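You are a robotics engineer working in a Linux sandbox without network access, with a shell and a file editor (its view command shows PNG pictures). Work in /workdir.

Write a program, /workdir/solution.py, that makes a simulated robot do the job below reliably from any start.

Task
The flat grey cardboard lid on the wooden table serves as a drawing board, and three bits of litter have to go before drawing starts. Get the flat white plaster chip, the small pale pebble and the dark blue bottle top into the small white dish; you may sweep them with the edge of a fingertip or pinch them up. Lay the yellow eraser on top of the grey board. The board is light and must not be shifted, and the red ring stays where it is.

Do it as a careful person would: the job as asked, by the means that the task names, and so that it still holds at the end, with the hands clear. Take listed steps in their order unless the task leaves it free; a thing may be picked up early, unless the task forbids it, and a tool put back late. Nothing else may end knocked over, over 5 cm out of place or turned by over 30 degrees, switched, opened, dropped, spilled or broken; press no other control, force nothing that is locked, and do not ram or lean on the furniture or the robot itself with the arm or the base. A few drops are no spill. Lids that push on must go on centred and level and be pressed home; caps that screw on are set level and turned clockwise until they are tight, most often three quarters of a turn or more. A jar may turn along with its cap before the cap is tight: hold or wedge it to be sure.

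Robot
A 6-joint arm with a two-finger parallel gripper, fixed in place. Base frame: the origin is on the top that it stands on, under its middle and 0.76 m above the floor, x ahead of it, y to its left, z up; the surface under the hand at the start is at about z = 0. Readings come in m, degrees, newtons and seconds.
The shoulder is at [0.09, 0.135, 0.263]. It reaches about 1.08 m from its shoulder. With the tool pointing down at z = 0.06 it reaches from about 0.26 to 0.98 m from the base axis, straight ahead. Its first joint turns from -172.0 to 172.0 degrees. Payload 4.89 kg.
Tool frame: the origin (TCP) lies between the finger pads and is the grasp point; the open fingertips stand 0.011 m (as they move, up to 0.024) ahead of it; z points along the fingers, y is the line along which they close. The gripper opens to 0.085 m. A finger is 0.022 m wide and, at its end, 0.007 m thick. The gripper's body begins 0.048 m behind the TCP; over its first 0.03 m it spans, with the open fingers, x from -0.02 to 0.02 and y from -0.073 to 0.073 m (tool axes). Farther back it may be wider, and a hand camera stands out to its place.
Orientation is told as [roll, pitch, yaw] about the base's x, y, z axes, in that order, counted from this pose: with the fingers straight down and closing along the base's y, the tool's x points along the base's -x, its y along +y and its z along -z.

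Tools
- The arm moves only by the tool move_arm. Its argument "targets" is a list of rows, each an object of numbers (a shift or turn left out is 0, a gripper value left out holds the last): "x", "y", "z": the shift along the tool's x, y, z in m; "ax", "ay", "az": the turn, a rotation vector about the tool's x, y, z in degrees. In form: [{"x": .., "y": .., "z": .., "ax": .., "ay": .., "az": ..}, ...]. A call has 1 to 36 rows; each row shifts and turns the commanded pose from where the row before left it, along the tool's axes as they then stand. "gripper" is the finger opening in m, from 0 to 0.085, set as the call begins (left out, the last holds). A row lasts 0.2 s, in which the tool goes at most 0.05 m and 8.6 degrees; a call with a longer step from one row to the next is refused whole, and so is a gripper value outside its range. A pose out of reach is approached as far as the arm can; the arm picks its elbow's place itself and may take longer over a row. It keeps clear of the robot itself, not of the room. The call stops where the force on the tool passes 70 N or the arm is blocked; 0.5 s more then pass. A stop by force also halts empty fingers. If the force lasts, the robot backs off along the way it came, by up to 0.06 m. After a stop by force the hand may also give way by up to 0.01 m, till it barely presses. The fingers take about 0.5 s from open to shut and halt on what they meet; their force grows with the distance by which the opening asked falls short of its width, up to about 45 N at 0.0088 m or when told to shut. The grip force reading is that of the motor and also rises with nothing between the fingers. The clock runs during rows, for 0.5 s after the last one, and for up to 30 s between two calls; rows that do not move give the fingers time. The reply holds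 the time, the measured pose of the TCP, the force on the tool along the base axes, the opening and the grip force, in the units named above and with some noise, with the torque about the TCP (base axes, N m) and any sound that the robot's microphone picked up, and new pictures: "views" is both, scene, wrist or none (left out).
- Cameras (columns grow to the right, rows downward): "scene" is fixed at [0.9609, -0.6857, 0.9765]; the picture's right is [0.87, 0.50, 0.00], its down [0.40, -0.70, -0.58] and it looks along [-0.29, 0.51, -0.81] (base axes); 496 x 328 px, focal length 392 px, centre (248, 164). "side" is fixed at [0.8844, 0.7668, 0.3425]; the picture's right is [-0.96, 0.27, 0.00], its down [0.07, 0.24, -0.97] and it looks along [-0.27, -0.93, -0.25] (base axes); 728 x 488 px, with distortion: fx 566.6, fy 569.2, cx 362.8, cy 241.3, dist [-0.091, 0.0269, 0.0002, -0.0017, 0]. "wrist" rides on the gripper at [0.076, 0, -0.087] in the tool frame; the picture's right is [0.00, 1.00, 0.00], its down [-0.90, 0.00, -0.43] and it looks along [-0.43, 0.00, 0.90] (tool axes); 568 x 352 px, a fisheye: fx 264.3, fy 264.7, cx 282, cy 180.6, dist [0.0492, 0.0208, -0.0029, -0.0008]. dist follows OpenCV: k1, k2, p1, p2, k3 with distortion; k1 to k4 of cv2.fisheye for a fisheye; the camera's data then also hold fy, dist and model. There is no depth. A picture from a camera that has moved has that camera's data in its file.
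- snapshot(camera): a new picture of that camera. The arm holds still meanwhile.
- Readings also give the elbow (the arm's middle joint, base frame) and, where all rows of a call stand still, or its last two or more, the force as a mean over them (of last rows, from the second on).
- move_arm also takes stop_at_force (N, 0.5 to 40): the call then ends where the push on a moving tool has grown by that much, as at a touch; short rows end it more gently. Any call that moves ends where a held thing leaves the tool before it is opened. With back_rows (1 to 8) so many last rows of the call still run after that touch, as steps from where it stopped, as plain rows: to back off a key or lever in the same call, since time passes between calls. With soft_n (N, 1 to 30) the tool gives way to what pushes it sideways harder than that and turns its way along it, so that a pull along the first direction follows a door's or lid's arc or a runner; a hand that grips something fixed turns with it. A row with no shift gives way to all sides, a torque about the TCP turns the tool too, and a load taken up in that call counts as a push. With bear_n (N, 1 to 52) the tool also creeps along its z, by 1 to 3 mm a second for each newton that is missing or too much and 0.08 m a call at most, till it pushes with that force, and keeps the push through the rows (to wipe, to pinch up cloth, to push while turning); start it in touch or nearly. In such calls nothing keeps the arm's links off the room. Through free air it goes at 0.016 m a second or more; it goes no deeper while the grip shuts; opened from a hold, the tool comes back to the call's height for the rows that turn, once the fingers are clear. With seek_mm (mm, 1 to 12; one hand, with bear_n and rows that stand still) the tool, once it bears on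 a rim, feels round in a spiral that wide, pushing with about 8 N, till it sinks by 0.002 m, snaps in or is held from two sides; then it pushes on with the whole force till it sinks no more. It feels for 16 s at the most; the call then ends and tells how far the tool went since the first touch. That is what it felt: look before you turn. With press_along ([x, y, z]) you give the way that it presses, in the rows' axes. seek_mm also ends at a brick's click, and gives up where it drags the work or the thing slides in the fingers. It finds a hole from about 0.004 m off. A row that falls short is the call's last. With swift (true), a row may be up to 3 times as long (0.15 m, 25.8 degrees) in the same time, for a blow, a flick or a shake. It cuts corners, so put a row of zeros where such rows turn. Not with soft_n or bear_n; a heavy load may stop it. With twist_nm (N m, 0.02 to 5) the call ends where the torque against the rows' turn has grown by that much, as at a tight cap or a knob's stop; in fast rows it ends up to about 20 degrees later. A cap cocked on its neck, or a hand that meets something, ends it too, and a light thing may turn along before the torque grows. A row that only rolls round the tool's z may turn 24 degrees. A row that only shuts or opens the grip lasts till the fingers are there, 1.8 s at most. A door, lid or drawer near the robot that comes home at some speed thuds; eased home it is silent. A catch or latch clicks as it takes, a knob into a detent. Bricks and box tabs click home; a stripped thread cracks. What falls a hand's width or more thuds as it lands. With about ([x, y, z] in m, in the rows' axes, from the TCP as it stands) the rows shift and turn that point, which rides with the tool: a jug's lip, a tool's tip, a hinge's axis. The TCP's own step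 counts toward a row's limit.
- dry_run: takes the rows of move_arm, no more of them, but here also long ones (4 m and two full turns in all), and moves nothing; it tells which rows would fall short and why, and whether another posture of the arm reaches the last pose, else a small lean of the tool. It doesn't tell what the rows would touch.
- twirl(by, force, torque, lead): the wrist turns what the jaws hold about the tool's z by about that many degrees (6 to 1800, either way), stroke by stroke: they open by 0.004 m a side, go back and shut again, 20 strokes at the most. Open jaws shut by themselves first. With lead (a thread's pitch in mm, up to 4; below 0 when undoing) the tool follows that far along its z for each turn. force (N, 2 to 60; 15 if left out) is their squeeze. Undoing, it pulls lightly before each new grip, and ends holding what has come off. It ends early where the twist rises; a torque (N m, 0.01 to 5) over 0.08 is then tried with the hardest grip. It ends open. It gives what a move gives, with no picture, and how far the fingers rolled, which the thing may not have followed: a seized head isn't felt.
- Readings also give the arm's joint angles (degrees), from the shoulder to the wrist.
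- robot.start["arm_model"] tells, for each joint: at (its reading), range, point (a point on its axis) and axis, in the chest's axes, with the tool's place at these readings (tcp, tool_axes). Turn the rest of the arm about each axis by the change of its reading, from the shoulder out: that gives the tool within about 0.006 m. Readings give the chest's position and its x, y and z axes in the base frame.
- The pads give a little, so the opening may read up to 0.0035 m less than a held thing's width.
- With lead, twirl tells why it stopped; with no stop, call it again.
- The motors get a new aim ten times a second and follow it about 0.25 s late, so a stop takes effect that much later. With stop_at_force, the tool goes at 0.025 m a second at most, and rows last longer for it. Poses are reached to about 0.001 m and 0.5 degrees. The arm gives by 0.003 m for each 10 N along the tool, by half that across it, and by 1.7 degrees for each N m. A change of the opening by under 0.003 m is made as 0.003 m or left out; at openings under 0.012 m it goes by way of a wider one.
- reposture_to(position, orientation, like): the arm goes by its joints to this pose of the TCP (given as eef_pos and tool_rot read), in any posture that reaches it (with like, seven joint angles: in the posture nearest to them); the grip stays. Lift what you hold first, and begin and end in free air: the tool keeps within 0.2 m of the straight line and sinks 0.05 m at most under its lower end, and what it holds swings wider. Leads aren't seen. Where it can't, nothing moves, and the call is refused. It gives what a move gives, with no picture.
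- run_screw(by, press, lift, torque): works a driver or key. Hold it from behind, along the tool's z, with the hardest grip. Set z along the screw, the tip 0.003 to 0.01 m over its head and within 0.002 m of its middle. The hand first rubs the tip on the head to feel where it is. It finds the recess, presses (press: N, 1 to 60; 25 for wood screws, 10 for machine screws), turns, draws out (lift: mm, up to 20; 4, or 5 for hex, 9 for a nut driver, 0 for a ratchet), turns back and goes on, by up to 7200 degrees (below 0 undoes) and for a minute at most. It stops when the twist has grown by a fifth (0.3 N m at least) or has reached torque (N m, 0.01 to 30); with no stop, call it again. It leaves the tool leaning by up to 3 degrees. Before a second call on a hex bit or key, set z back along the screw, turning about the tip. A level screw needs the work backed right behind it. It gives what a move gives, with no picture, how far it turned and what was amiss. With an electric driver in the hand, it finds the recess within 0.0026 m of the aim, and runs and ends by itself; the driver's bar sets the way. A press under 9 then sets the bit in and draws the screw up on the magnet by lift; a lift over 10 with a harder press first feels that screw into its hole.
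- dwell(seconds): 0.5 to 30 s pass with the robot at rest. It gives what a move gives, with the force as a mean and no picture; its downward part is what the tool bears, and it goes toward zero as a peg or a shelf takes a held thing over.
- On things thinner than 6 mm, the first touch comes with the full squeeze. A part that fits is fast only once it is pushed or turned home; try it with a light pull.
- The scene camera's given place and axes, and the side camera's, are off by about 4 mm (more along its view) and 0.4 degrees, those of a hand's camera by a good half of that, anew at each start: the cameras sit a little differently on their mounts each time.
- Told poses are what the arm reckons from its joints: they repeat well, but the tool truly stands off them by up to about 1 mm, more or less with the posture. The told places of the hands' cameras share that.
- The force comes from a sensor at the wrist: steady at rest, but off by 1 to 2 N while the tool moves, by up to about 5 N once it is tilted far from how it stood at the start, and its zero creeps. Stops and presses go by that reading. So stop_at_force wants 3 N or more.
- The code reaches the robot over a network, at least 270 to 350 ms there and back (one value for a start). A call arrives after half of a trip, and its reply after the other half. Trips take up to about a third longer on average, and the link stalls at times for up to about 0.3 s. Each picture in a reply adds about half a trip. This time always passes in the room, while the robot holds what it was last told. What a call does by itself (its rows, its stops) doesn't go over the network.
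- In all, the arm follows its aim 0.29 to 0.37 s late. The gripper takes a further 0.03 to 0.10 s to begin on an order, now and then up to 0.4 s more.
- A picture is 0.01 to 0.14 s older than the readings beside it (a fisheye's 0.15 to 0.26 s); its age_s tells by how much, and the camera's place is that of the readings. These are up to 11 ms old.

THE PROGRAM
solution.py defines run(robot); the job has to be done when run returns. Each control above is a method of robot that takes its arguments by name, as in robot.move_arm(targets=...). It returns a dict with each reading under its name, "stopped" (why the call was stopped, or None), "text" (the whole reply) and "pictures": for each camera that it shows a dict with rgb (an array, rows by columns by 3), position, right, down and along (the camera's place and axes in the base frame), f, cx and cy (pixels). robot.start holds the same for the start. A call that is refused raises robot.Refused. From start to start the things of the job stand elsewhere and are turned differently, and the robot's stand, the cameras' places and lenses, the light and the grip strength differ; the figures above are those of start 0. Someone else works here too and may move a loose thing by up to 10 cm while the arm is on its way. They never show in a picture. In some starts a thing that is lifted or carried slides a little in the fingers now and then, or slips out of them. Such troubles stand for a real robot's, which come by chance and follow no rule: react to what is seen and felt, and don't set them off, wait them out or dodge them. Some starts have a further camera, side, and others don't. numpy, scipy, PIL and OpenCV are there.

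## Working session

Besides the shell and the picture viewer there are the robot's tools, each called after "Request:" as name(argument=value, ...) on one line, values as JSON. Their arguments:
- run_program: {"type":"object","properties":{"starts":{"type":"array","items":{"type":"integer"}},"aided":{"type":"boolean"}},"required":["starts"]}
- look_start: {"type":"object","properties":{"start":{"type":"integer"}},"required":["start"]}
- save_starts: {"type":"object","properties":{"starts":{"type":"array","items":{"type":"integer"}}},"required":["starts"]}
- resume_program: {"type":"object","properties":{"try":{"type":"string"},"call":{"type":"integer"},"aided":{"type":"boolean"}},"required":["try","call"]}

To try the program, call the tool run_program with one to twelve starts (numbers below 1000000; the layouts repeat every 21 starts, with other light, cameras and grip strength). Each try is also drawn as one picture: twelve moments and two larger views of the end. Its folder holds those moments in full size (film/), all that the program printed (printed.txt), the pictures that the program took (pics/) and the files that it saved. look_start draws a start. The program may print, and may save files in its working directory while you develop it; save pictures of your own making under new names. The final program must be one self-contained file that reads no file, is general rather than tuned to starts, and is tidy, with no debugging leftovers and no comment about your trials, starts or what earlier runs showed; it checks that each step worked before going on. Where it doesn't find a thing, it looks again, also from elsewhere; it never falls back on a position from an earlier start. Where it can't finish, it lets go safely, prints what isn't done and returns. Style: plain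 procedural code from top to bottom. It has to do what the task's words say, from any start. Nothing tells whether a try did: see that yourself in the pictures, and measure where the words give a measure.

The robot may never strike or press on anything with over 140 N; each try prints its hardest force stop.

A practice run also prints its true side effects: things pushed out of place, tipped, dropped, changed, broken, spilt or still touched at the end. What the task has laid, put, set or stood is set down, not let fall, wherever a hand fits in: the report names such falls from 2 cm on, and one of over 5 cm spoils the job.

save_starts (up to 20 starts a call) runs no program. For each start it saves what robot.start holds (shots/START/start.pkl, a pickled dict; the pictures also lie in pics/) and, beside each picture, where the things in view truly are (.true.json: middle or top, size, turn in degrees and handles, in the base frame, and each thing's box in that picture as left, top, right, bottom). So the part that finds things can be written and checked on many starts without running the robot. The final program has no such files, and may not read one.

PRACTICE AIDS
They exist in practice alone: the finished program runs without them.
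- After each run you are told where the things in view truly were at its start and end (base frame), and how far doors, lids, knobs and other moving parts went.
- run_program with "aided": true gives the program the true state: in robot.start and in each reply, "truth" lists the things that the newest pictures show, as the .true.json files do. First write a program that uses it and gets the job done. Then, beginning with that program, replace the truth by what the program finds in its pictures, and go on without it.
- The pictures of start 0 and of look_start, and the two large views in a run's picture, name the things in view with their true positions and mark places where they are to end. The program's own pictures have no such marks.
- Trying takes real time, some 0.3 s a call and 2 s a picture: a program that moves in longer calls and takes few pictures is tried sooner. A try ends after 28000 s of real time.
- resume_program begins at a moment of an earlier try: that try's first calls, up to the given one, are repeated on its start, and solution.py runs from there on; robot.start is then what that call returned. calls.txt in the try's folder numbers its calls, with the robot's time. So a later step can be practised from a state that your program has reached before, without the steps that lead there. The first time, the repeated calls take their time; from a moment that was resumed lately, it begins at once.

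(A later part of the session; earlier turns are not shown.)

View /workdir/dev/m1.png

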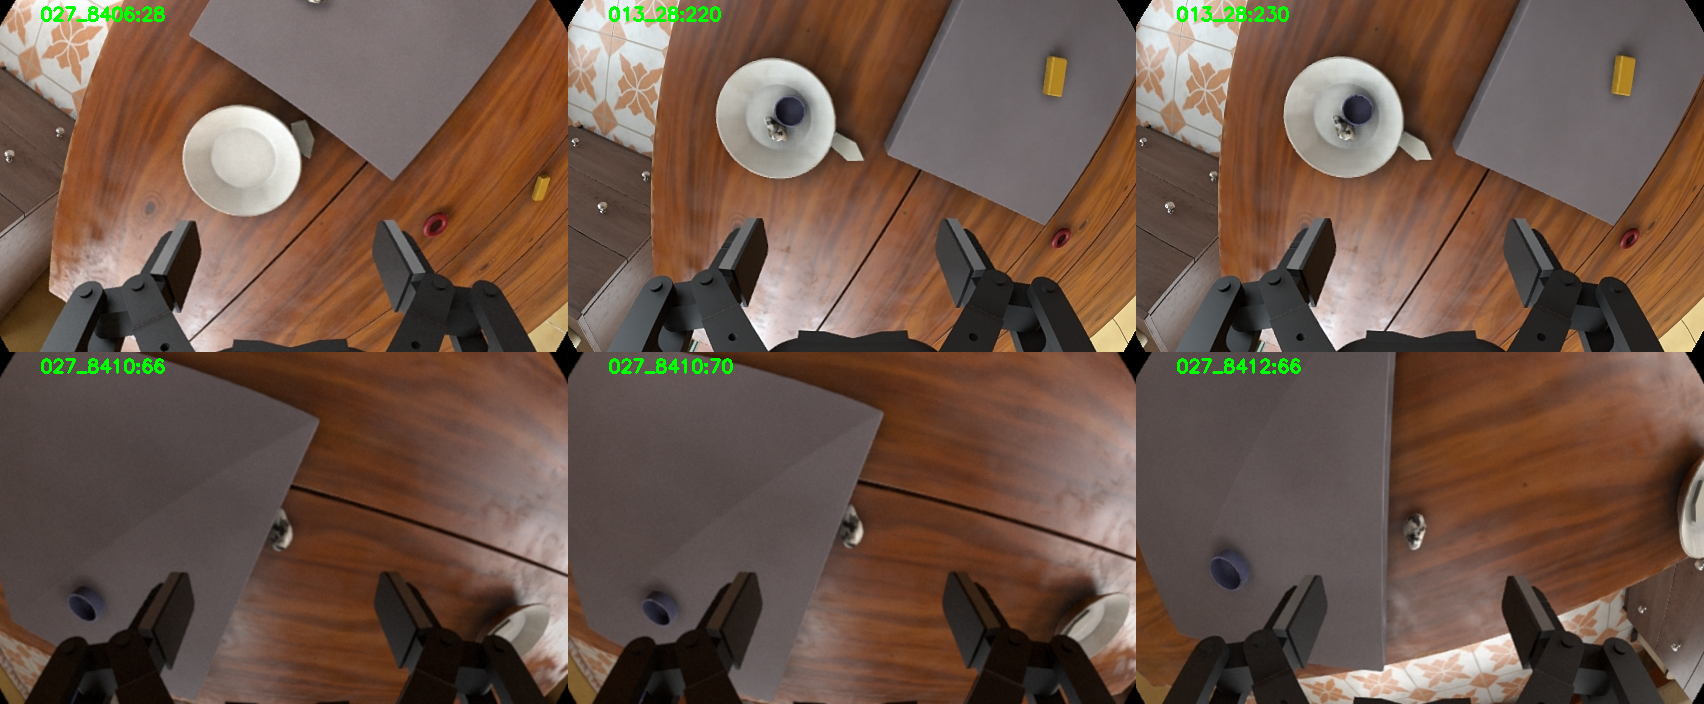

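View /workdir/dev/m2.png

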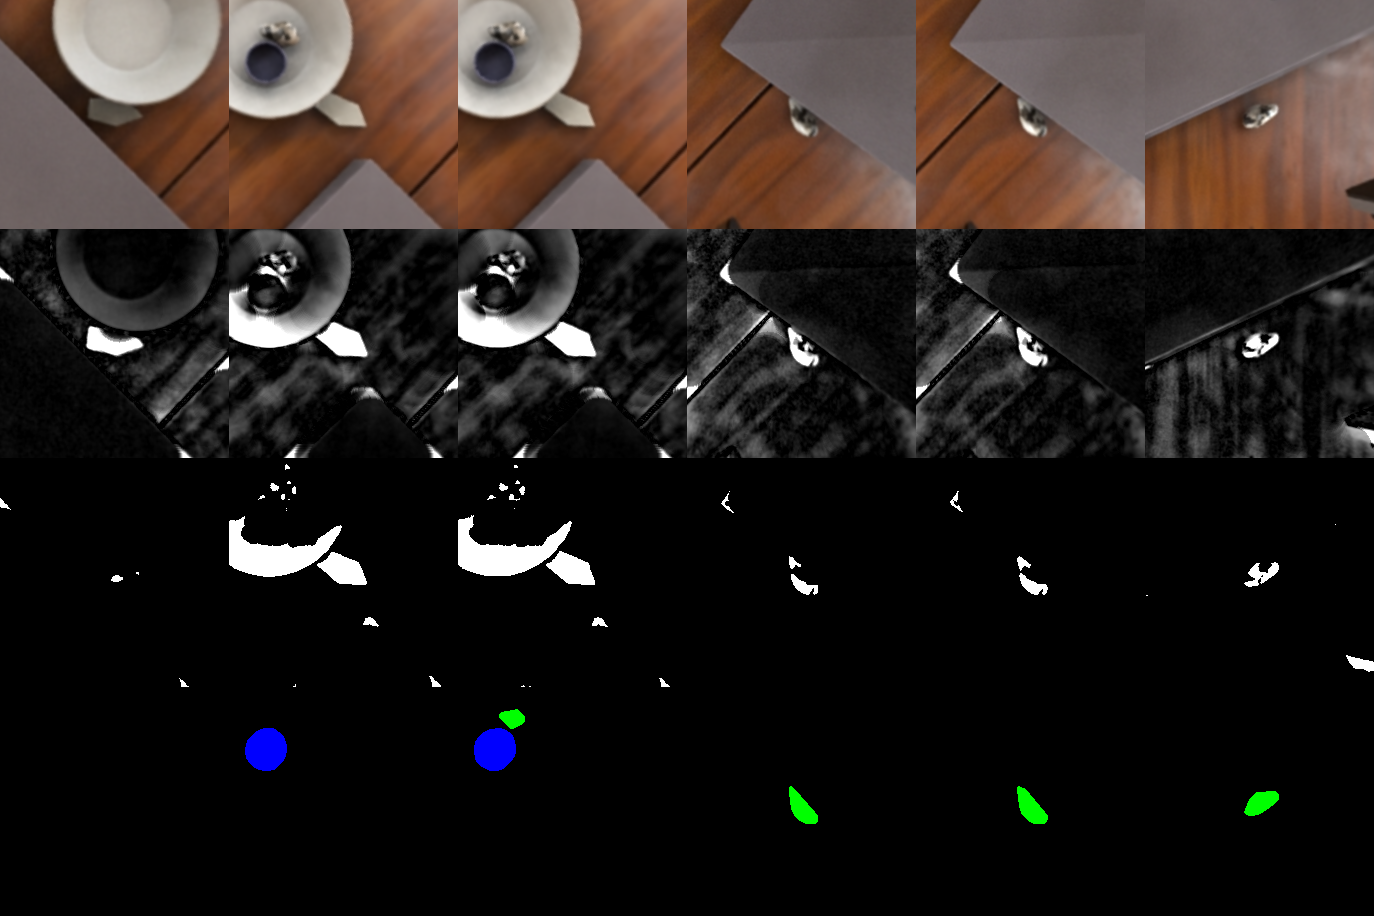

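```bash
cd /workdir && cmp solution.py dev/prog.py && wc -l solution.py && sed -n 1,450p solution.py
```

```text
871 solution.py
"""Pinch three bits of litter off the drawing board into the dish, then lay the eraser on the board.

The scene camera tells roughly where things are, the wrist camera fixes each place just before the
hand goes there, and every height is felt by a light touch. Lengths are in metres, angles in degrees.
"""
import cv2
import numpy as np
from scipy.spatial.transform import Rotation

CHIP, PEBBLE, CAP, ERASER = 'plaster chip', 'pebble', 'bottle top', 'eraser'
BOARD, DISH, RING = 'board', 'dish', 'ring'
LITTER, PALE = (CHIP, PEBBLE, CAP), (CHIP, PEBBLE)

# Length, width and height of the things.
SIZE = {CHIP: (0.039, 0.019, 0.005), PEBBLE: (0.030, 0.016, 0.011), CAP: (0.028, 0.028, 0.011),
        ERASER: (0.035, 0.018, 0.010), RING: (0.038, 0.038, 0.010),
        BOARD: (0.275, 0.220, 0.028), DISH: (0.110, 0.110, 0.024)}
BOARD_TOP, DISH_RIM, DISH_RADIUS = SIZE[BOARD][2], SIZE[DISH][2], SIZE[DISH][0] / 2
DISH_FLOOR, DISH_FLOOR_RADIUS = 0.008, 0.030

# Red, green and blue of the dish and the board in neutral light; the cameras are balanced by them.
COLOUR = {DISH: (200, 194, 186), BOARD: (107, 96, 96)}

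# How far over a thing's underside the fingertips take it.
GRIP_HEIGHT = {CHIP: 0.0012, PEBBLE: 0.0016, CAP: 0.004, ERASER: 0.002}

# Places on the dish's floor that leave room for the fingers: distance and bearing from its middle, and yaw.
DISH_PLACES = {CHIP: (0.013, -90, 0), PEBBLE: (0.016, 47, 63), CAP: (0.018, 142, -33)}

# The hand is steered by its pinch point, where the shut fingertips end.
PINCH = 0.0243
FINGERS_DOWN = np.diag([-1.0, 1.0, -1.0])
OPEN, SQUEEZE, FINGER_WIDTH, FINGER_THICKNESS = 0.085, 0.005, 0.022, 0.007
TOUCH_FORCE = 3

# Heights of the pinch point, and how far the hand goes in one row.
CARRY_HEIGHT, HOVER_HEIGHT, DISH_VIEW_HEIGHT, NEAR_VIEW_HEIGHT, WIDE_VIEW_HEIGHT = 0.047, 0.055, 0.08, 0.13, 0.22
FREE_STEP, CARRY_STEP, SLOW_STEP, TURN_STEP, MOST_ROWS = 0.04, 0.025, 0.008, 7.0, 36

# The arm: first axis, shoulder height, sideways offset, wrist links, and the stretch it is held to.
FIRST_AXIS, SHOULDER_HEIGHT, ARM_OFFSET = np.array([0.06, 0.0]), 0.263, 0.133
WRIST_LINK, HAND_LINK, STRETCH = 0.0997, 0.242 + PINCH, 0.805
NEAREST, FARTHEST = 0.26, 1.06

# The least scores at which the chip and the pebble count as seen against the white of the dish.
CHIP_LEAST, PEBBLE_LEAST = 0.033, 0.065

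# How often the whole job is gone through, and how often one thing is tried in a round.
ROUNDS, ATTEMPTS = 2, 6


# ---------------------------------------------------------------- geometry

def unit(angle):
    return np.array([np.cos(np.radians(angle)), np.sin(np.radians(angle))])


def wrap(angle, about=0.0, period=180.0):
    return about + (angle - about + period / 2) % period - period / 2


def outward(xy):
    """The direction from the arm's first axis to a place."""
    return np.degrees(np.arctan2(xy[1] - FIRST_AXIS[1], xy[0] - FIRST_AXIS[0]))


def distance(a, b):
    return float(np.hypot(a[0] - b[0], a[1] - b[1]))


def shape(kind, centre=(0.0, 0.0), angle=0.0, **more):
    """A thing's outline seen from above, with its length along the angle."""
    return {'kind': kind, 'centre': np.array(centre[:2], float), 'angle': float(angle), 'ground': 0.0,
            'length': SIZE[kind][0], 'width': SIZE[kind][1], **more}


def outside(thing, points):
    """How far points lie outside a thing's outline; negative inside."""
    corner = 0.0 if thing['kind'] in (BOARD, ERASER) else thing['width'] / 2
    offset = np.asarray(points)[..., :2] - thing['centre']
    along = np.abs(offset @ unit(thing['angle'])) - thing['length'] / 2 + corner
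    across = np.abs(offset @ unit(thing['angle'] + 90)) - thing['width'] / 2 + corner
    beyond = np.hypot(np.maximum(along, 0), np.maximum(across, 0))
    return beyond + np.minimum(np.maximum(along, across), 0) - corner


def square_grid(half, cell):
    steps = np.arange(-round(half / cell), round(half / cell) + 1) * cell
    return np.stack(np.meshgrid(steps, steps), -1)


def finger_points(yaw, opening):
    """The fingertips' footprint around the pinch point."""
    return np.array([along * unit(yaw) + side * (opening / 2 + depth) * unit(yaw + 90)
                     for along in np.linspace(-FINGER_WIDTH / 2, FINGER_WIDTH / 2, 5)
                     for side in (-1, 1) for depth in (0, FINGER_THICKNESS)])


def tip_length(opening):
    """How far the fingertips stand ahead of the TCP; they swing forward as they close."""
    return np.sqrt(0.0575 ** 2 - (opening / 2 - 0.0055) ** 2) - 0.033


def tool_pose(reading):
    turn = Rotation.from_euler('xyz', reading['tool_rot'], degrees=True)
    return np.array(reading['eef_pos']), turn.as_matrix() @ FINGERS_DOWN


def pose_for(point, yaw):
    """TCP and tool axes for a pinch point: fingers down, leaning outward only as much as the reach needs."""
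    plane = np.sqrt(max(distance(point, FIRST_AXIS) ** 2 - ARM_OFFSET ** 2, 0.0))
    for lean in np.radians(np.arange(0, 30, 0.5)):
        out = plane - HAND_LINK * np.sin(lean) - WRIST_LINK * np.cos(lean)
        up = point[2] + HAND_LINK * np.cos(lean) - WRIST_LINK * np.sin(lean) - SHOULDER_HEIGHT
        if np.hypot(out, up) < STRETCH:
            break
    hinge = unit(outward(point) - np.degrees(np.arctan2(ARM_OFFSET, plane)) - 90)
    turn = Rotation.from_rotvec(lean * np.array([*hinge, 0])) * Rotation.from_euler('z', yaw, degrees=True)
    axes = turn.as_matrix() @ FINGERS_DOWN
    return point - PINCH * axes[:, 2], axes


# ---------------------------------------------------------------- pictures

def project(picture, points):
    """Pixel columns and rows of base-frame points; -1 for points behind the camera."""
    offset = points - picture['position']
    x, y, z = (offset @ picture[axis] for axis in ('right', 'down', 'along'))
    if picture.get('model') == 'fisheye':
        radius = np.hypot(x, y) + 1e-9
        angle = np.arctan2(radius, z)
        scale = angle * np.polyval([*picture['dist'][::-1], 1], angle ** 2) / radius
    else:
        scale = 1 / np.maximum(z, 1e-6)
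    column = picture['cx'] - 0.5 + picture['f'] * x * scale
    row = picture['cy'] - 0.5 + picture.get('fy', picture['f']) * y * scale
    return np.where(z > 0.01, np.stack([column, row]), -1).astype(np.float32)


def at_height(picture, xy, z_from, z_to):
    """Where the line of sight through a point at one height meets another height."""
    eye = picture['position']
    return eye[:2] + (xy - eye[:2]) * (eye[2] - z_to) / (eye[2] - z_from)


def clear_pixels(picture, reading):
    """Mask of the wrist camera's pixels that show neither the hand, its load nor the lens's dark corners."""
    rows, columns = np.indices(picture['rgb'].shape[:2])
    clear = (np.hypot(columns - picture['cx'], rows - picture['cy']) < 1.15 * picture['f']).astype(np.uint8)
    position, axes = tool_pose(reading)
    inner, tip = reading['grip_width'] / 2 - 0.004, tip_length(reading['grip_width']) + 0.003
    parts = [(0.022, -0.075, 0.075, -0.065, -0.045)]
    if reading['grip_width'] < OPEN / 2:
        parts.append((0.022, -inner - 0.004, inner + 0.004, -0.045, tip))
    for side in (-1, 1):
        parts.append((0.014, side * inner, side * (inner + 0.018), tip - 0.045, tip))
        parts.append((0.022, side * inner, side * 0.080, -0.065, tip - 0.036))
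    for x, y0, y1, z0, z1 in parts:
        box = np.stack(np.meshgrid([-x, x], np.linspace(y0, y1, 5), [z0, z1]), -1).reshape(-1, 3)
        pixels = project(picture, position + box @ axes.T).T
        cv2.fillConvexPoly(clear, cv2.convexHull(pixels.astype(np.int32)), 0)
    return clear


def picture_of(job, reading, camera):
    """A reading's picture with its camera's colour gains, its usable pixels and the wrist camera's true place."""
    picture = dict(reading['pictures'][camera], gains=job['gains'][camera])
    picture['clear'] = np.ones(picture['rgb'].shape[:2], np.uint8)
    if camera == 'wrist':
        picture['position'] = picture['position'] - tool_pose(reading)[1] @ job['mount_error']
        picture['clear'] = clear_pixels(picture, reading)
    return picture


def top_view(picture, centre, half, z, cell):
    """The picture redrawn as a map of the level plane at height z.

    'light' is the logarithm of green; 'red' and 'blue' are those of red and of blue over green."""
    xy = square_grid(half, cell) + centre[:2]
    columns, rows = project(picture, np.dstack([xy, np.full(xy.shape[:2], z)]))
    rgb = cv2.GaussianBlur((picture['rgb'] * picture['gains']).astype(np.float32), (0, 0), 0.7)
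    rgb = cv2.remap(rgb, columns, rows, cv2.INTER_LINEAR, borderMode=cv2.BORDER_REPLICATE)
    red, green, blue = np.log(rgb + 4).transpose(2, 0, 1)
    seen = cv2.remap(picture['clear'], columns, rows, cv2.INTER_NEAREST) > 0
    return {'xy': xy, 'cell': cell, 'seen': seen, 'rgb': rgb, 'light': green, 'red': red - green, 'blue': blue - green}


def balance_colours(picture, thing):
    """Set the gains that all pictures of a camera share so that the dish or the board shows in its true colour."""
    view = top_view(picture, thing['centre'], thing['length'] / 2, SIZE[thing['kind']][2], 0.003)
    burnt_out = (view['rgb'] > 245 * picture['gains']).any(-1)
    face = view['seen'] & ~burnt_out & (outside(thing, view['xy']) < -0.008)
    if face.any():
        picture['gains'] *= COLOUR[thing['kind']] / np.median(view['rgb'][face], axis=0)


def slide(values, kernel):
    return cv2.filter2D(values.astype(np.float32), -1, kernel.astype(np.float32), borderType=cv2.BORDER_CONSTANT)


def share_seen(view, stencil):
    return slide(view['seen'], stencil / stencil.sum())


def mean_under(view, values, stencil):
    """Mean of the seen values under a stencil laid on each cell."""
    return slide(values * view['seen'], stencil / stencil.sum()) / np.maximum(share_seen(view, stencil), 0.05)


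def mean_of(values, mask):
    return float(values[mask].mean()) if mask.any() else 0.0


def spread_under(view, values, stencil):
    return np.sqrt(np.maximum(mean_under(view, values ** 2, stencil) - mean_under(view, values, stencil) ** 2, 0))


def edge_directions(view, values):
    """Which way the values rise at each cell, as a vector whose length nears 1 at a clear edge."""
    smooth = cv2.GaussianBlur(values, (0, 0), max(0.0015 / view['cell'], 0.7))
    slope_y, slope_x = np.gradient(smooth, view['cell'])
    strength = np.hypot(slope_x, slope_y) + 10
    return slope_x / strength, slope_y / strength


def morph(view, values, operation, diameter):
    size = 2 * max(round(diameter / view['cell'] / 2), 1) + 1
    values = values.astype(np.uint8) if values.dtype == bool else values
    return cv2.morphologyEx(values, operation, cv2.getStructuringElement(cv2.MORPH_ELLIPSE, (size, size)))


def best_matches(view, kind, scores, angles, least):
    """Up to three separate peaks of the score maps (one map for each angle), best first."""
    best, which, found = np.max(scores, 0), np.argmax(scores, 0), []
    while best.max() > least and len(found) < 3:
        cell = np.unravel_index(best.argmax(), best.shape)
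        found.append(shape(kind, view['xy'][cell], angles[which[cell]], score=float(best[cell])))
        best[np.linalg.norm(view['xy'] - view['xy'][cell], axis=-1) < SIZE[kind][1]] = -1
    return found


def is_wood(view):
    return view['red'] > np.clip(0.2 + 0.2 * (view['light'] - 4.7), 0.18, 0.35)


def is_grey(view):
    return np.exp(-((view['red'] - 0.11) / 0.14) ** 4 - (view['blue'] / 0.1) ** 4
                  - ((view['light'] - 4.55) / 0.65) ** 4)


# ---------------------------------------------------------------- finding things in a picture

def match_board(picture, centre, half, cell, angles, least):
    view = top_view(picture, centre, half, BOARD_TOP, cell)
    grey, points, scores = is_grey(view), square_grid(0.18, cell), []
    edges = [edge_directions(view, values) for values in (view['light'], 2 * view['red'])]
    for angle in angles:
        gap = outside(shape(BOARD, angle=angle), points)
        outline = 0
        for normal, size in zip((unit(angle), unit(angle + 90)), SIZE[BOARD]):
            crossing = np.max([np.abs(x * normal[0] + y * normal[1]) for x, y in edges], 0)
            sides = (np.abs(gap) < cell) & (np.abs(points @ normal) > size / 2 - cell)
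            outline += mean_under(view, crossing, sides) / 2
        face = mean_under(view, grey, gap < 0) * np.minimum(share_seen(view, gap < 0) / 0.7, 1)
        scores.append(face * outline / (1 + (spread_under(view, view['red'], gap < -0.012) / 0.05) ** 2))
    return best_matches(view, BOARD, scores, angles, least)


def find_boards(picture, centre, half):
    """Even grey rectangles of the board's size."""
    found = []
    for rough in match_board(picture, centre, half + 0.15, 0.008, np.arange(0, 180, 6), 0.1):
        found += match_board(picture, rough['centre'], 0.22, 0.003, rough['angle'] + np.arange(-6, 7, 1.5), 0.28)[:1]
    return found


def find_dishes(picture, centre, half):
    """Even white discs of the dish's size with a round rim."""
    cell = max(half / 250, 0.001)
    view = top_view(picture, centre, half + DISH_RADIUS, DISH_RIM, cell)
    rise_x, rise_y = edge_directions(view, view['light'] - 2 * view['red'])
    strength = np.hypot(rise_x, rise_y) * view['seen']
    points = square_grid(DISH_RADIUS + 0.006, cell)
    radius = np.linalg.norm(points, axis=-1)
    # Tripled angles reward only those edges that face the middle closely.
    rising, inward = 3 * np.arctan2(rise_y, rise_x), 3 * np.arctan2(-points[..., 1], -points[..., 0])
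    roundness = []
    for size in DISH_RADIUS * np.array([0.96, 1.0, 1.04]):
        rim = np.exp(-((radius - size) / cell) ** 2)
        facing = sum(slide(strength * wave(rising), rim * wave(inward)) for wave in (np.cos, np.sin))
        roundness.append(facing / rim.sum() / np.maximum(share_seen(view, rim), 0.7))
    wall = (radius > DISH_FLOOR_RADIUS + 0.004) & (radius < DISH_RADIUS - 0.008)
    white = (np.abs(view['red'] - 0.07) < 0.21) & (np.abs(view['blue'] + 0.1) < 0.2) & (view['light'] > 4.2)
    whiteness = mean_under(view, white, wall) ** 2 / (1 + (spread_under(view, view['red'], wall) / 0.1) ** 2)
    return best_matches(view, DISH, [np.max(roundness, 0) * whiteness], [0], 0.35)


def patches(view, mask, least_area):
    """The convex outlines of a mask's patches, each as a mask."""
    hulls = map(cv2.convexHull, cv2.findContours(mask, cv2.RETR_EXTERNAL, cv2.CHAIN_APPROX_SIMPLE)[0])
    return [cv2.fillConvexPoly(np.zeros_like(mask), hull, 1) for hull in hulls
            if least_area < cv2.contourArea(hull) * view['cell'] ** 2 < 0.002]


def coloured_patches(view, on_board):
    """Patches in the colours of the small things, as pairs of kind and mask."""
    light, red, blue = view['light'], view['red'], view['blue']
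    raised = morph(view, light + blue / 2, cv2.MORPH_TOPHAT, 0.03) > 0.3
    creamy = (blue < np.interp(light, (4.75, 5.15), (-0.04, 0.03))) & (blue > -0.45) & (red < 0.3)
    pale = raised & creamy & (light > 4.5)
    pale = morph(view, pale & view['seen'], cv2.MORPH_OPEN, 0.002)
    # Against the grey board, even the pebble's dark speckles show by their slight yellow.
    pebble = (pale > 0) | (on_board & (blue < -0.08) & (morph(view, blue < -0.5, cv2.MORPH_DILATE, 0.016) == 0))
    found = []
    for body in patches(view, pale, 0.00035):
        core = morph(view, body, cv2.MORPH_ERODE, 0.005) > 0
        if core.any() and light[core].std() < 0.1:
            found.append((CHIP, body))
            pebble[morph(view, body, cv2.MORPH_DILATE, 0.005) > 0] = False
    yellow = np.clip(40 * (light - 2.5 * red - blue), 0, 255).astype(np.uint8)
    usual = cv2.medianBlur(yellow, 2 * round(0.035 / view['cell']) + 1)
    masks = {PEBBLE: pebble,
             CAP: (blue > 0.03 + 0.4 * np.maximum(red, 0.1)) & (light < 4.9),
             ERASER: (yellow > usual + 22.0) & (blue < -0.55) & (red < 0.55),
             RING: (red > 0.5) & (red + blue > 0.4)}
    for kind, mask in masks.items():
        mask = morph(view, morph(view, mask & view['seen'], cv2.MORPH_OPEN, 0.002), cv2.MORPH_CLOSE, 0.007)
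        found += [(kind, body) for body in patches(view, mask, 0.00012)]
    return found


def size_fit(picture, thing):
    """How well a patch has its kind's size, flat or on edge, from 0 to 1; blur makes far things look larger."""
    blur = 3 * np.linalg.norm(picture['position'] - [*thing['centre'], 0]) / picture['f']
    seen, size = np.array([thing['length'], thing['width']]), np.array(SIZE[thing['kind']])
    flat, on_edge = (np.exp(-np.sum((np.log(seen / np.clip(seen, true, true + blur)) / (0.45, 0.7)) ** 2))
                     for true in (size[[0, 1]], size[[0, 2]]))
    return max(flat, on_edge / 2)


def find_small_things(picture, centre, half, board, dish):
    """Small things with the height that they lie at, and a score for their size and surroundings."""
    plane = 0.005
    view = top_view(picture, centre, half, plane, max(half / 400, 0.0007))
    over_board = outside(board, at_height(picture, view['xy'], plane, BOARD_TOP + 0.005))
    over_dish = outside(dish, at_height(picture, view['xy'], plane, DISH_RIM))
    off_board = outside(board, view['xy'])
    over_table = (np.minimum(over_board, off_board) > 0.005) & (over_dish > 0.005)
    wood, grey, paleness, things = is_wood(view), is_grey(view), view['light'] + view['blue'] / 2, []
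    for kind, body in coloured_patches(view, over_board < -0.008):
        gap = cv2.distanceTransform(1 - body, cv2.DIST_L2, 3) * view['cell']
        around = (gap > 0.004) & (gap < 0.03) & view['seen']
        if over_board[body > 0].min() < -0.007:
            ground, backing = BOARD_TOP, mean_of(np.maximum(grey, wood & (over_board > 0)), around & (gap < 0.015))
        elif over_dish[body > 0].mean() < 0:
            ground, backing = DISH_FLOOR, float(kind == ERASER)
        else:
            beside_board = off_board[body > 0].mean() > 0.002
            ground, backing = 0.0, beside_board * mean_of(wood, around & over_table) ** (3 if kind in PALE else 1)
        if kind in PALE:
            darker = paleness < np.percentile(paleness[body > 0], 95) - 0.15
            backing *= mean_of(darker, around & (gap < 0.01) & (over_dish > 0.005)) ** 4
        points = at_height(picture, view['xy'][body > 0], plane, ground + 0.005)
        long_axis = np.linalg.eigh(np.cov(points.T))[1][:, 1]
        angle = np.degrees(np.arctan2(long_axis[1], long_axis[0]))
        length, width = np.ptp(points @ unit(angle)), np.ptp(points @ unit(angle + 90))
        if kind == PEBBLE and length > 3.5 * width:
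            kind = CHIP
        thing = shape(kind, points.mean(0), angle, ground=ground, length=length, width=width)
        thing['score'] = backing * size_fit(picture, thing)
        if backing > 0.5 and thing['score'] > 0.2:
            things.append(thing)
    return things


def dish_contents(picture, dish):
    """The litter in the dish by name: the bottle top is dark, the chip creamier than the dish, the pebble speckled."""
    plane, cell = DISH_FLOOR + 0.006, 0.001
    view = top_view(picture, dish['centre'], DISH_RADIUS + 0.01, plane, cell)
    view['seen'] &= outside(dish, at_height(picture, view['xy'], plane, DISH_RIM)) < -0.004
    if not view['seen'].any():
        return {}
    light = view['light'] - np.median(view['light'][view['seen']])
    tint = np.median(view['blue'][view['seen']]) - view['blue']
    points, angles, contents = square_grid(0.024, cell), np.arange(0, 180, 15), {}

    dark_blue = morph(view, (tint < -0.08) & (light < -0.4) & view['seen'], cv2.MORPH_CLOSE, 0.007)
    for body in sorted(patches(view, dark_blue, 0.0002), key=np.sum)[-1:]:
        contents[CAP] = shape(CAP, view['xy'][body > 0].mean(0))
        view['seen'] &= morph(view, body, cv2.MORPH_DILATE, 0.005) == 0

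    creamy, scores = np.clip(tint, -0.04, 0.07) + 0.15 * light, []
    for angle in angles:
        gap, across = outside(shape(CHIP, angle=angle), points), points @ unit(angle + 90)
        flanks = [mean_under(view, creamy, (gap > 0) & (gap < 0.004) & (side * across > 0)) for side in (-1, 1)]
        even = (spread_under(view, light, gap < -0.004) < 0.1) & (share_seen(view, gap < -0.003) > 0.7)
        scores.append((mean_under(view, creamy, gap < -0.003) - np.max(flanks, 0)) * even)
    for chip in best_matches(view, CHIP, scores, angles, CHIP_LEAST)[:1]:
        contents[CHIP] = chip
        view['seen'] &= outside(chip, view['xy']) > 0.001

    speckle = np.minimum(np.abs(light - cv2.GaussianBlur(light, (0, 0), 0.002 / cell)), 0.15) * view['seen']
    bodies = [outside(shape(PEBBLE, angle=angle), points) < -0.002 for angle in angles]
    scores = [slide(speckle, body / body.sum()) for body in bodies]
    for pebble in best_matches(view, PEBBLE, scores, angles, PEBBLE_LEAST)[:1]:
        contents[PEBBLE] = pebble
    return contents


# ---------------------------------------------------------------- moving the hand

def hand_place(job):
    """The pinch point and the hand's yaw, as last read."""
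    position, axes = tool_pose(job['reading'])
    _, _, z, w = Rotation.from_matrix(axes @ FINGERS_DOWN).as_quat()
    return position + PINCH * axes[:, 2], wrap(2 * np.degrees(np.arctan2(z, w)), outward(position), 360)


def fingertip_height(job, opening):
    """The height of the lowest fingertip corner, with the hand where it is and the fingers at an opening."""
    position, axes = tool_pose(job['reading'])
    slant = np.abs(axes[2, :2]) @ (FINGER_WIDTH / 2, opening / 2 + FINGER_THICKNESS)
    return position[2] + tip_length(opening) * axes[2, 2] - slant


def rows_to(job, point, yaw, step):
    """Rows that take the pinch point along a line, bent outward where that would come close to the base."""
    position, axes = tool_pose(job['reading'])
    start, start_yaw = hand_place(job)
    berth = min(0.35, np.hypot(*start[:2]), np.hypot(*point[:2]))
    count = int(max(np.linalg.norm(point - start) / step, abs(yaw - start_yaw) / TURN_STEP)) + 1
    rows = []
    for share in np.arange(1, count + 1) / count:
        via = start + share * (point - start)
        via[:2] *= max(berth / np.hypot(*via[:2]), 1)
        next_position, next_axes = pose_for(via, start_yaw + share * (yaw - start_yaw))
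        shift, turn = next_position - position, Rotation.from_matrix(axes.T @ next_axes).as_rotvec(degrees=True)
        parts = int(max(np.linalg.norm(shift) / 0.049, np.linalg.norm(turn) / 8.5)) + 1
        for _ in range(parts):
            values = np.concatenate([axes.T @ shift, turn]) / parts
            rows.append(dict(zip(('x', 'y', 'z', 'ax', 'ay', 'az'), values.tolist())))
            axes = axes @ Rotation.from_rotvec(turn / parts, degrees=True).as_matrix()
        position = next_position
    return rows


def move(job, xy, z, yaw, step, **options):
    """Move the pinch point and mind the load; False if the move was stopped."""
    rows = rows_to(job, np.array([*xy, z]), yaw, step)
    for first in range(0, len(rows), MOST_ROWS):
```

```bash
cd /workdir && sed -n 450,900p solution.py
```

```text
    for first in range(0, len(rows), MOST_ROWS):
        job['reading'] = job['robot'].move_arm(targets=rows[first:first + MOST_ROWS], **options)
        stopped = job['reading']['stopped']
        mind_load(job)
        if stopped:
            return False
    return True


def move_upright(job, z, step=SLOW_STEP, **options):
    point, yaw = hand_place(job)
    return move(job, point[:2], z, yaw, step, **options)


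def feel_down(job, xy, yaw, ground):
    """Sink toward a surface till the hand or its load touches something; False if nothing is there."""
    return not (move(job, xy, ground + 0.018, yaw, 0.005, stop_at_force=TOUCH_FORCE)
                and move(job, xy, ground - 0.011, yaw, 0.001, stop_at_force=TOUCH_FORCE))


def set_fingers(job, opening):
    job['opening'] = float(np.clip(opening, 0, OPEN))
    job['reading'] = job['robot'].move_arm(targets=[{}], gripper=job['opening'])


def is_gripping(job):
    """Whether the fingers press on something that keeps them from closing as far as they were told."""
    return job['reading']['grip_width'] > job['opening'] + 0.0012 and job['reading']['gripper_force'] > 3


def part_with_load(job):
    """Note that the load has left the fingers about where the hand is."""
    kind, job['load'] = job['load']['kind'], None
    job['known'][kind] = shape(kind, *hand_place(job))


def mind_load(job):
    """Tighten a grip that has gone slack; if that meets nothing, the load is lost."""
    if job['load'] and not is_gripping(job):
        set_fingers(job, job['reading']['grip_width'] - SQUEEZE)
        if not is_gripping(job):
            print(f"The {job['load']['kind']} slipped out of the fingers.")
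            part_with_load(job)


# ---------------------------------------------------------------- looking

def photograph(job, camera):
    pictures = job['robot'].snapshot(camera=camera)['pictures']
    return picture_of(job, {**job['reading'], 'pictures': pictures}, camera)


def look_from(job, xy, z, yaw):
    """A wrist picture from over a place. A load is kept low; an empty hand opens to clear the view."""
    if job['load']:
        move(job, xy, CARRY_HEIGHT, yaw, CARRY_STEP)
    if not job['load']:
        if hand_place(job)[0][2] < HOVER_HEIGHT - 0.003:
            move_upright(job, HOVER_HEIGHT)
        move(job, xy, z, yaw, FREE_STEP, gripper=OPEN)
    return photograph(job, 'wrist')


def look_at_dish(job, dish, turn=0):
    yaw = outward(dish['centre']) + turn
    return look_from(job, dish['centre'] + 0.03 * unit(yaw), DISH_VIEW_HEIGHT, yaw)


def handy_yaw(job, xy, angle):
    """Of the two yaws along an angle, the one that keeps the wrist near the middle of its range."""
    point, yaw = hand_place(job)
    return wrap(angle, outward(xy) + np.clip(yaw - outward(point), -20, 20))


def look_at(job, thing, closely):
    kind, centre = thing['kind'], thing['centre']
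    if kind == DISH:
        return look_at_dish(job, thing)
    if kind == BOARD:
        return look_from(job, centre, WIDE_VIEW_HEIGHT, handy_yaw(job, centre, thing['angle'] + 90))
    yaw = outward(centre) if kind == CAP else handy_yaw(job, centre, thing['angle'])
    return look_from(job, centre, max(thing['ground'] + 0.04, HOVER_HEIGHT) if closely else NEAR_VIEW_HEIGHT, yaw)


def small_things(job, picture, centre, half):
    """The small things in a picture, but none at places where the fingers have come up empty time and again."""
    things = find_small_things(picture, centre, half, job['known'][BOARD], job['known'][DISH])
    return [thing for thing in things if len(misses_at(job, thing)) < 4]


def misses_at(job, thing):
    """The failed grasps at a thing's place."""
    return [miss for miss in job['misses'] if distance(miss['centre'], thing['centre']) < 0.012]


def could_be(job, thing, kind):
    """The chip and the pebble can pass for each other; neither gets far onto the table from where it last was."""
    if kind not in PALE or thing['kind'] not in PALE:
        return thing['kind'] == kind
    known = job['known']
    if thing['kind'] != kind and thing['kind'] in known and outside(known[thing['kind']], thing['centre']) < 0.01:
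        return False
    return thing['ground'] == BOARD_TOP or outside(known.get(kind, known[BOARD]), thing['centre']) < 0.15


def sightings(job, kind, picture, centre, half):
    """Where a picture shows a thing of this kind within reach; clear ones near the centre come first."""
    if kind in (BOARD, DISH):
        found = (find_boards if kind == BOARD else find_dishes)(picture, centre, half)
    else:
        found = [{**thing, 'kind': kind, 'score': thing['score'] * (1 if thing['kind'] == kind else 0.5)}
                 for thing in small_things(job, picture, centre, half) if could_be(job, thing, kind)]
    found = [thing for thing in found if NEAREST < np.hypot(*thing['centre']) < FARTHEST]
    return sorted(found, key=lambda thing: -thing['score'] / (1 + distance(thing['centre'], centre) / (2 * half)))


def close_in(job, guess):
    """Go over a guessed place till a look from there confirms the one before; the thing, or None."""
    kind = guess['kind']
    large = kind in (BOARD, DISH)
    for look in range(5):
        picture = look_at(job, guess, closely=look > 0)
        found = sightings(job, kind, picture, guess['centre'], 0.08 if look and not large else 0.17)
        if not found:
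            return None
        offset, guess = distance(found[0]['centre'], guess['centre']), found[0]
        if offset < 0.03 if large else look > 0 and offset < 0.006:
            job['known'][kind], job['picture'] = guess, picture
            return guess
    return None


def search(job, kind):
    """Look round from several places, and go only to what two viewpoints show at the same spot."""
    places = [job['known'][name]['centre'] for name in dict.fromkeys((kind, BOARD, DISH)) if name in job['known']]
    half, seen, tried = 0.25 if kind in LITTER else 0.6, [], []
    for place in places + [job['home']]:
        for turn in (0, 90, -45, None):
            picture = (photograph(job, 'scene') if turn is None
                       else look_from(job, place, WIDE_VIEW_HEIGHT, outward(place) + turn))
            for guess in sightings(job, kind, picture, place, half):
                spot, eye = guess['centre'], picture['position']
                agreed = any(distance(spot, other) < 0.035 and distance(eye, its_eye) > 0.03 for other, its_eye in seen)
                seen.append((spot, eye))
                if agreed and all(distance(spot, other) > 0.03 for other in tried):
                    tried.append(spot)
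                    if close_in(job, guess):
                        return job['known'][kind]
    return None


def look_where_known(job, kind):
    return close_in(job, job['known'][kind]) if kind in job['known'] else None


def find(job, kind):
    return look_where_known(job, kind) or search(job, kind)


def survey(job):
    """First guesses for the dish, the board and the eraser from the scene camera."""
    picture = picture_of(job, job['reading'], 'scene')
    middle = at_height(picture, (picture['position'] + picture['along'])[:2],
                       picture['position'][2] + picture['along'][2], 0.0)
    for kind in (DISH, BOARD, ERASER):
        if kind != ERASER or {DISH, BOARD} <= set(job['known']):
            found = sightings(job, kind, picture, middle, 0.6)
            if found:
                job['known'][kind] = max(found, key=lambda thing: thing['score'])
                if kind in COLOUR:
                    balance_colours(picture, job['known'][kind])


def calibrate_wrist_camera(job):
    """The dish stays put while the hand turns, so any turning of its seen place is the camera's mount error."""
    equations, places = [], []
    for turn in (-70, 70, 0):
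        picture = look_at_dish(job, job['known'][DISH], turn)
        for dish in sightings(job, DISH, picture, job['known'][DISH]['centre'], 0.1)[:1]:
            equations.append(np.hstack([np.eye(2), tool_pose(job['reading'])[1][:2, :2]]))
            places.append(dish['centre'])
    if len(places) == 3:
        solution, misfit, _, _ = np.linalg.lstsq(np.vstack(equations), np.concatenate(places), rcond=None)
        if np.sqrt(misfit[0]) < 0.002 and np.hypot(*solution[2:]) < 0.01:
            job['mount_error'][:2] += solution[2:]


def look_over_board(job):
    """The small things on the board by name, with their places noted; None if the board isn't found."""
    board = find(job, BOARD)
    if not board:
        return None
    balance_colours(job['picture'], board)
    things = sorted(small_things(job, job['picture'], board['centre'], 0.2), key=lambda thing: thing['score'])
    lying = {thing['kind']: thing for thing in things if thing['ground'] == BOARD_TOP}
    job['known'].update(lying)
    return lying


def look_into_dish(job, wanted):
    """The names of the litter in the dish; further looks are taken while a wanted bit doesn't show."""
    dish = find(job, DISH)
    if not dish:
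        return set()
    contents = set(dish_contents(job['picture'], dish))
    for turn in (90, -90):
        if not contents >= set(wanted):
            picture = look_at_dish(job, dish, turn)
            for again in sightings(job, DISH, picture, dish['centre'], 0.1)[:1]:
                contents |= set(dish_contents(picture, again))
    return contents


# ---------------------------------------------------------------- taking and setting down

def plan_grasp(job, thing):
    """Pinch point, yaw, opening and width of the best grasp that keeps the fingers off all else."""
    others = [other for other in small_things(job, job['picture'], thing['centre'], 0.1)
              if distance(other['centre'], thing['centre']) > 0.012]
    if thing['ground'] == 0:
        others += [job['known'][BOARD], job['known'][DISH]]
    length, width, height = SIZE[thing['kind']]
    if thing['kind'] != CAP:
        ways = [(thing['angle'] + turn, np.hypot(*(unit(turn) * (width, length))), abs(turn) ** 1.5 / 70000)
                for turn in (0, -20, 20, -40, 40, 90)]
    elif thing['width'] < 0.65 * thing['length']:
        ways = [(thing['angle'], height, 0.0), (thing['angle'] + 90, length, 0.006)]
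    else:
        ways = [(outward(thing['centre']) + turn, width, abs(turn) / 90000) for turn in range(-75, 91, 15)]
    plans, misses = [], misses_at(job, thing)
    margin = 0.002 * sum(miss['blocked'] for miss in misses)
    for angle, span, cost in ways:
        yaw = handy_yaw(job, thing['centre'], angle)
        cost += 0.004 * sum(abs(wrap(yaw - miss['yaw'])) < 10 for miss in misses)
        for play in (0.022, 0.015, 0.008):
            for shift in np.linspace(-0.009, 0.009, 13):
                centre = thing['centre'] + shift * unit(yaw)
                fingers = centre + finger_points(yaw, span + play)
                room = min([play / 2] + [outside(other, fingers).min() - margin for other in others])
                merit = 3 * min(room, 0.003) + room / 2 + play / 10 - cost - shift ** 2 / 0.01
                plans.append((merit, centre, yaw, span + play, span))
    return max(plans, key=lambda plan: plan[0])[1:]


def pinch(job, centre, yaw, width, height):
    """Close in small steps, with the fingertips held at a height, till something is gently gripped."""
    for opening in [*np.arange(width - SQUEEZE, 0.003, -SQUEEZE), 0.0]:
        rise = height - min(fingertip_height(job, gap) for gap in (job['reading']['grip_width'], opening + SQUEEZE))
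        if rise > 0.0004:
            move(job, centre, hand_place(job)[0][2] + rise, yaw, SLOW_STEP)
        set_fingers(job, opening)
        if is_gripping(job):
            if job['reading']['grip_width'] < opening + SQUEEZE / 2:
                set_fingers(job, opening - 0.003)
            return is_gripping(job)
    return False


def pick_up(job, thing):
    """Feel for the surface on both sides of a thing, pinch it and lift it; True if it is then held."""
    kind, ground = thing['kind'], thing['ground']
    centre, yaw, opening, width = plan_grasp(job, thing)
    move(job, centre, hand_place(job)[0][2], yaw, SLOW_STEP, gripper=float(opening))
    touched = feel_down(job, centre, yaw, ground)
    surface = fingertip_height(job, opening)
    blocked = surface > ground + max(SIZE[kind][2] / 2, 0.003)
    if touched and not blocked and pinch(job, centre, yaw, width, surface + GRIP_HEIGHT[kind]):
        job['load'] = thing
    move_upright(job, CARRY_HEIGHT)
    if not job['load']:
        job['misses'].append({'centre': thing['centre'], 'yaw': yaw, 'blocked': blocked})
    return bool(job['load'])


def release(job):
    """Ease off the touch, open the fingers a little and draw them up."""
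    height = hand_place(job)[0][2]
    move_upright(job, height + 0.002)
    if job['load']:
        part_with_load(job)
    set_fingers(job, job['reading']['grip_width'] + 0.005)
    move_upright(job, max(height + 0.02, HOVER_HEIGHT))


def set_down(job, spot, yaw, ground):
    """Lower the load at a spot, and let go only if it is felt to rest at about the right height."""
    move(job, spot, CARRY_HEIGHT, yaw, CARRY_STEP)
    if job['load']:
        touched = feel_down(job, spot, yaw, ground)
        if touched and -0.002 < hand_place(job)[0][2] - ground < 0.015:
            release(job)
        else:
            move_upright(job, CARRY_HEIGHT)


def put_back(job):
    """Set a load that can't be delivered down where it came from."""
    if job['load']:
        spot, yaw = job['load']['centre'], outward(job['load']['centre'])
        move(job, spot, CARRY_HEIGHT, yaw, CARRY_STEP)
        if job['load'] and not feel_down(job, spot, yaw, BOARD_TOP):
            feel_down(job, spot, yaw, 0.0)
        release(job)


def spot_in_dish(job, dish):
    """The load's place and yaw in the dish, with the whole arrangement turned to miss what lies there."""
    kind, contents = job['load']['kind'], dish_contents(job['picture'], dish).values()
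    radius, bearing, angle = DISH_PLACES[kind]
    plans = []
    for turn in range(-180, 180, 10):
        ahead = outward(dish['centre']) + turn
        spot, yaw = dish['centre'] + radius * unit(ahead + bearing), ahead + angle
        points = spot + np.vstack([np.linspace(-0.5, 0.5, 5)[:, None] * SIZE[kind][0] * unit(yaw),
                                   finger_points(yaw, job['reading']['grip_width'])])
        overlap = sum(np.maximum(-outside(other, points), 0).mean() * SIZE[other['kind']][2] for other in contents)
        plans.append((overlap + 2e-8 * abs(turn), spot, handy_yaw(job, spot, yaw)))
    return min(plans, key=lambda plan: plan[0])[1:]


def put_in_dish(job):
    for _ in range(3):
        dish = job['load'] and find(job, DISH)
        if dish and job['load']:
            set_down(job, *spot_in_dish(job, dish), DISH_FLOOR)
    put_back(job)


def put_on_board(job, lying):
    """Set the load down as near to the board's middle as the things lying there allow."""
    spots = job['known'][BOARD]['centre'] + square_grid(0.05, 0.025).reshape(-1, 2)
    spot = max(spots, key=lambda spot: min([0.05] + [distance(spot, other['centre']) for other in lying.values()])
               - 0.1 * distance(spot, job['known'][BOARD]['centre']))
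    set_down(job, spot, outward(spot), BOARD_TOP)
    put_back(job)


# ---------------------------------------------------------------- the job

def clear_away(job, kind):
    """Get one bit of litter into the dish; True once it is seen there."""
    for _ in range(ATTEMPTS):
        thing = look_where_known(job, kind)
        if not thing:
            if kind in look_into_dish(job, [kind]):
                return True
            look_over_board(job)
            thing = find(job, kind)
        if not thing:
            return False
        if not pick_up(job, thing):
            look_over_board(job)
            continue
        put_in_dish(job)
        if distance(job['known'][kind]['centre'], job['known'][DISH]['centre']) < DISH_FLOOR_RADIUS:
            if kind in look_into_dish(job, [kind]):
                return True
    return False


def is_laid(job, lying):
    return ERASER in lying and outside(job['known'][BOARD], lying[ERASER]['centre']) < -0.025


def lay_eraser(job):
    """Get the eraser onto the board, till it is seen there."""
    for _ in range(ATTEMPTS):
        lying = look_over_board(job)
        if lying is None or is_laid(job, lying):
            return
        eraser = find(job, ERASER)
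        if not eraser:
            return
        if pick_up(job, eraser):
            put_on_board(job, lying)


def inspect(job):
    """The things that are not seen to be where they belong."""
    in_dish = look_into_dish(job, LITTER)
    lying = look_over_board(job) or {}
    undone = [kind for kind in LITTER if kind not in in_dish or (kind in lying and close_in(job, lying[kind]))]
    return undone if is_laid(job, lying) else [*undone, ERASER]


def do_job(job):
    """Work through the steps and return what remains undone."""
    undone = [*LITTER, ERASER]
    survey(job)
    if not find(job, DISH):
        print('The dish was not found.')
        return undone
    balance_colours(job['picture'], job['known'][DISH])
    calibrate_wrist_camera(job)
    if look_over_board(job) is None:
        print('The board was not found.')
        return undone
    for rounds_left in reversed(range(ROUNDS)):
        cleared = [clear_away(job, kind) for kind in LITTER if kind in undone]
        if ERASER in undone and (all(cleared) or not rounds_left):
            lay_eraser(job)
        undone = inspect(job)
        if not undone:
            break
    return undone


def run(robot):
    job = {'robot': robot, 'reading': robot.start, 'home': np.array(robot.start['eef_pos'][:2]),
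           'mount_error': np.zeros(3), 'gains': {'scene': np.ones(3), 'wrist': np.ones(3)},
           'opening': OPEN, 'load': None, 'known': {}, 'misses': [], 'picture': None}
    try:
        undone = do_job(job)
    except robot.Refused as refusal:
        print(f'The robot refused a call, so the job is not checked and may be unfinished: {refusal}')
        undone = None
    put_back(job)
    move_upright(job, WIDE_VIEW_HEIGHT, FREE_STEP)
    for kind in undone or []:
        print(f"Not done: the {kind} is not seen {'on the board' if kind == ERASER else 'in the dish'}.")
    if undone == []:
        print('Done: the litter is in the dish and the eraser lies on the board.')
```

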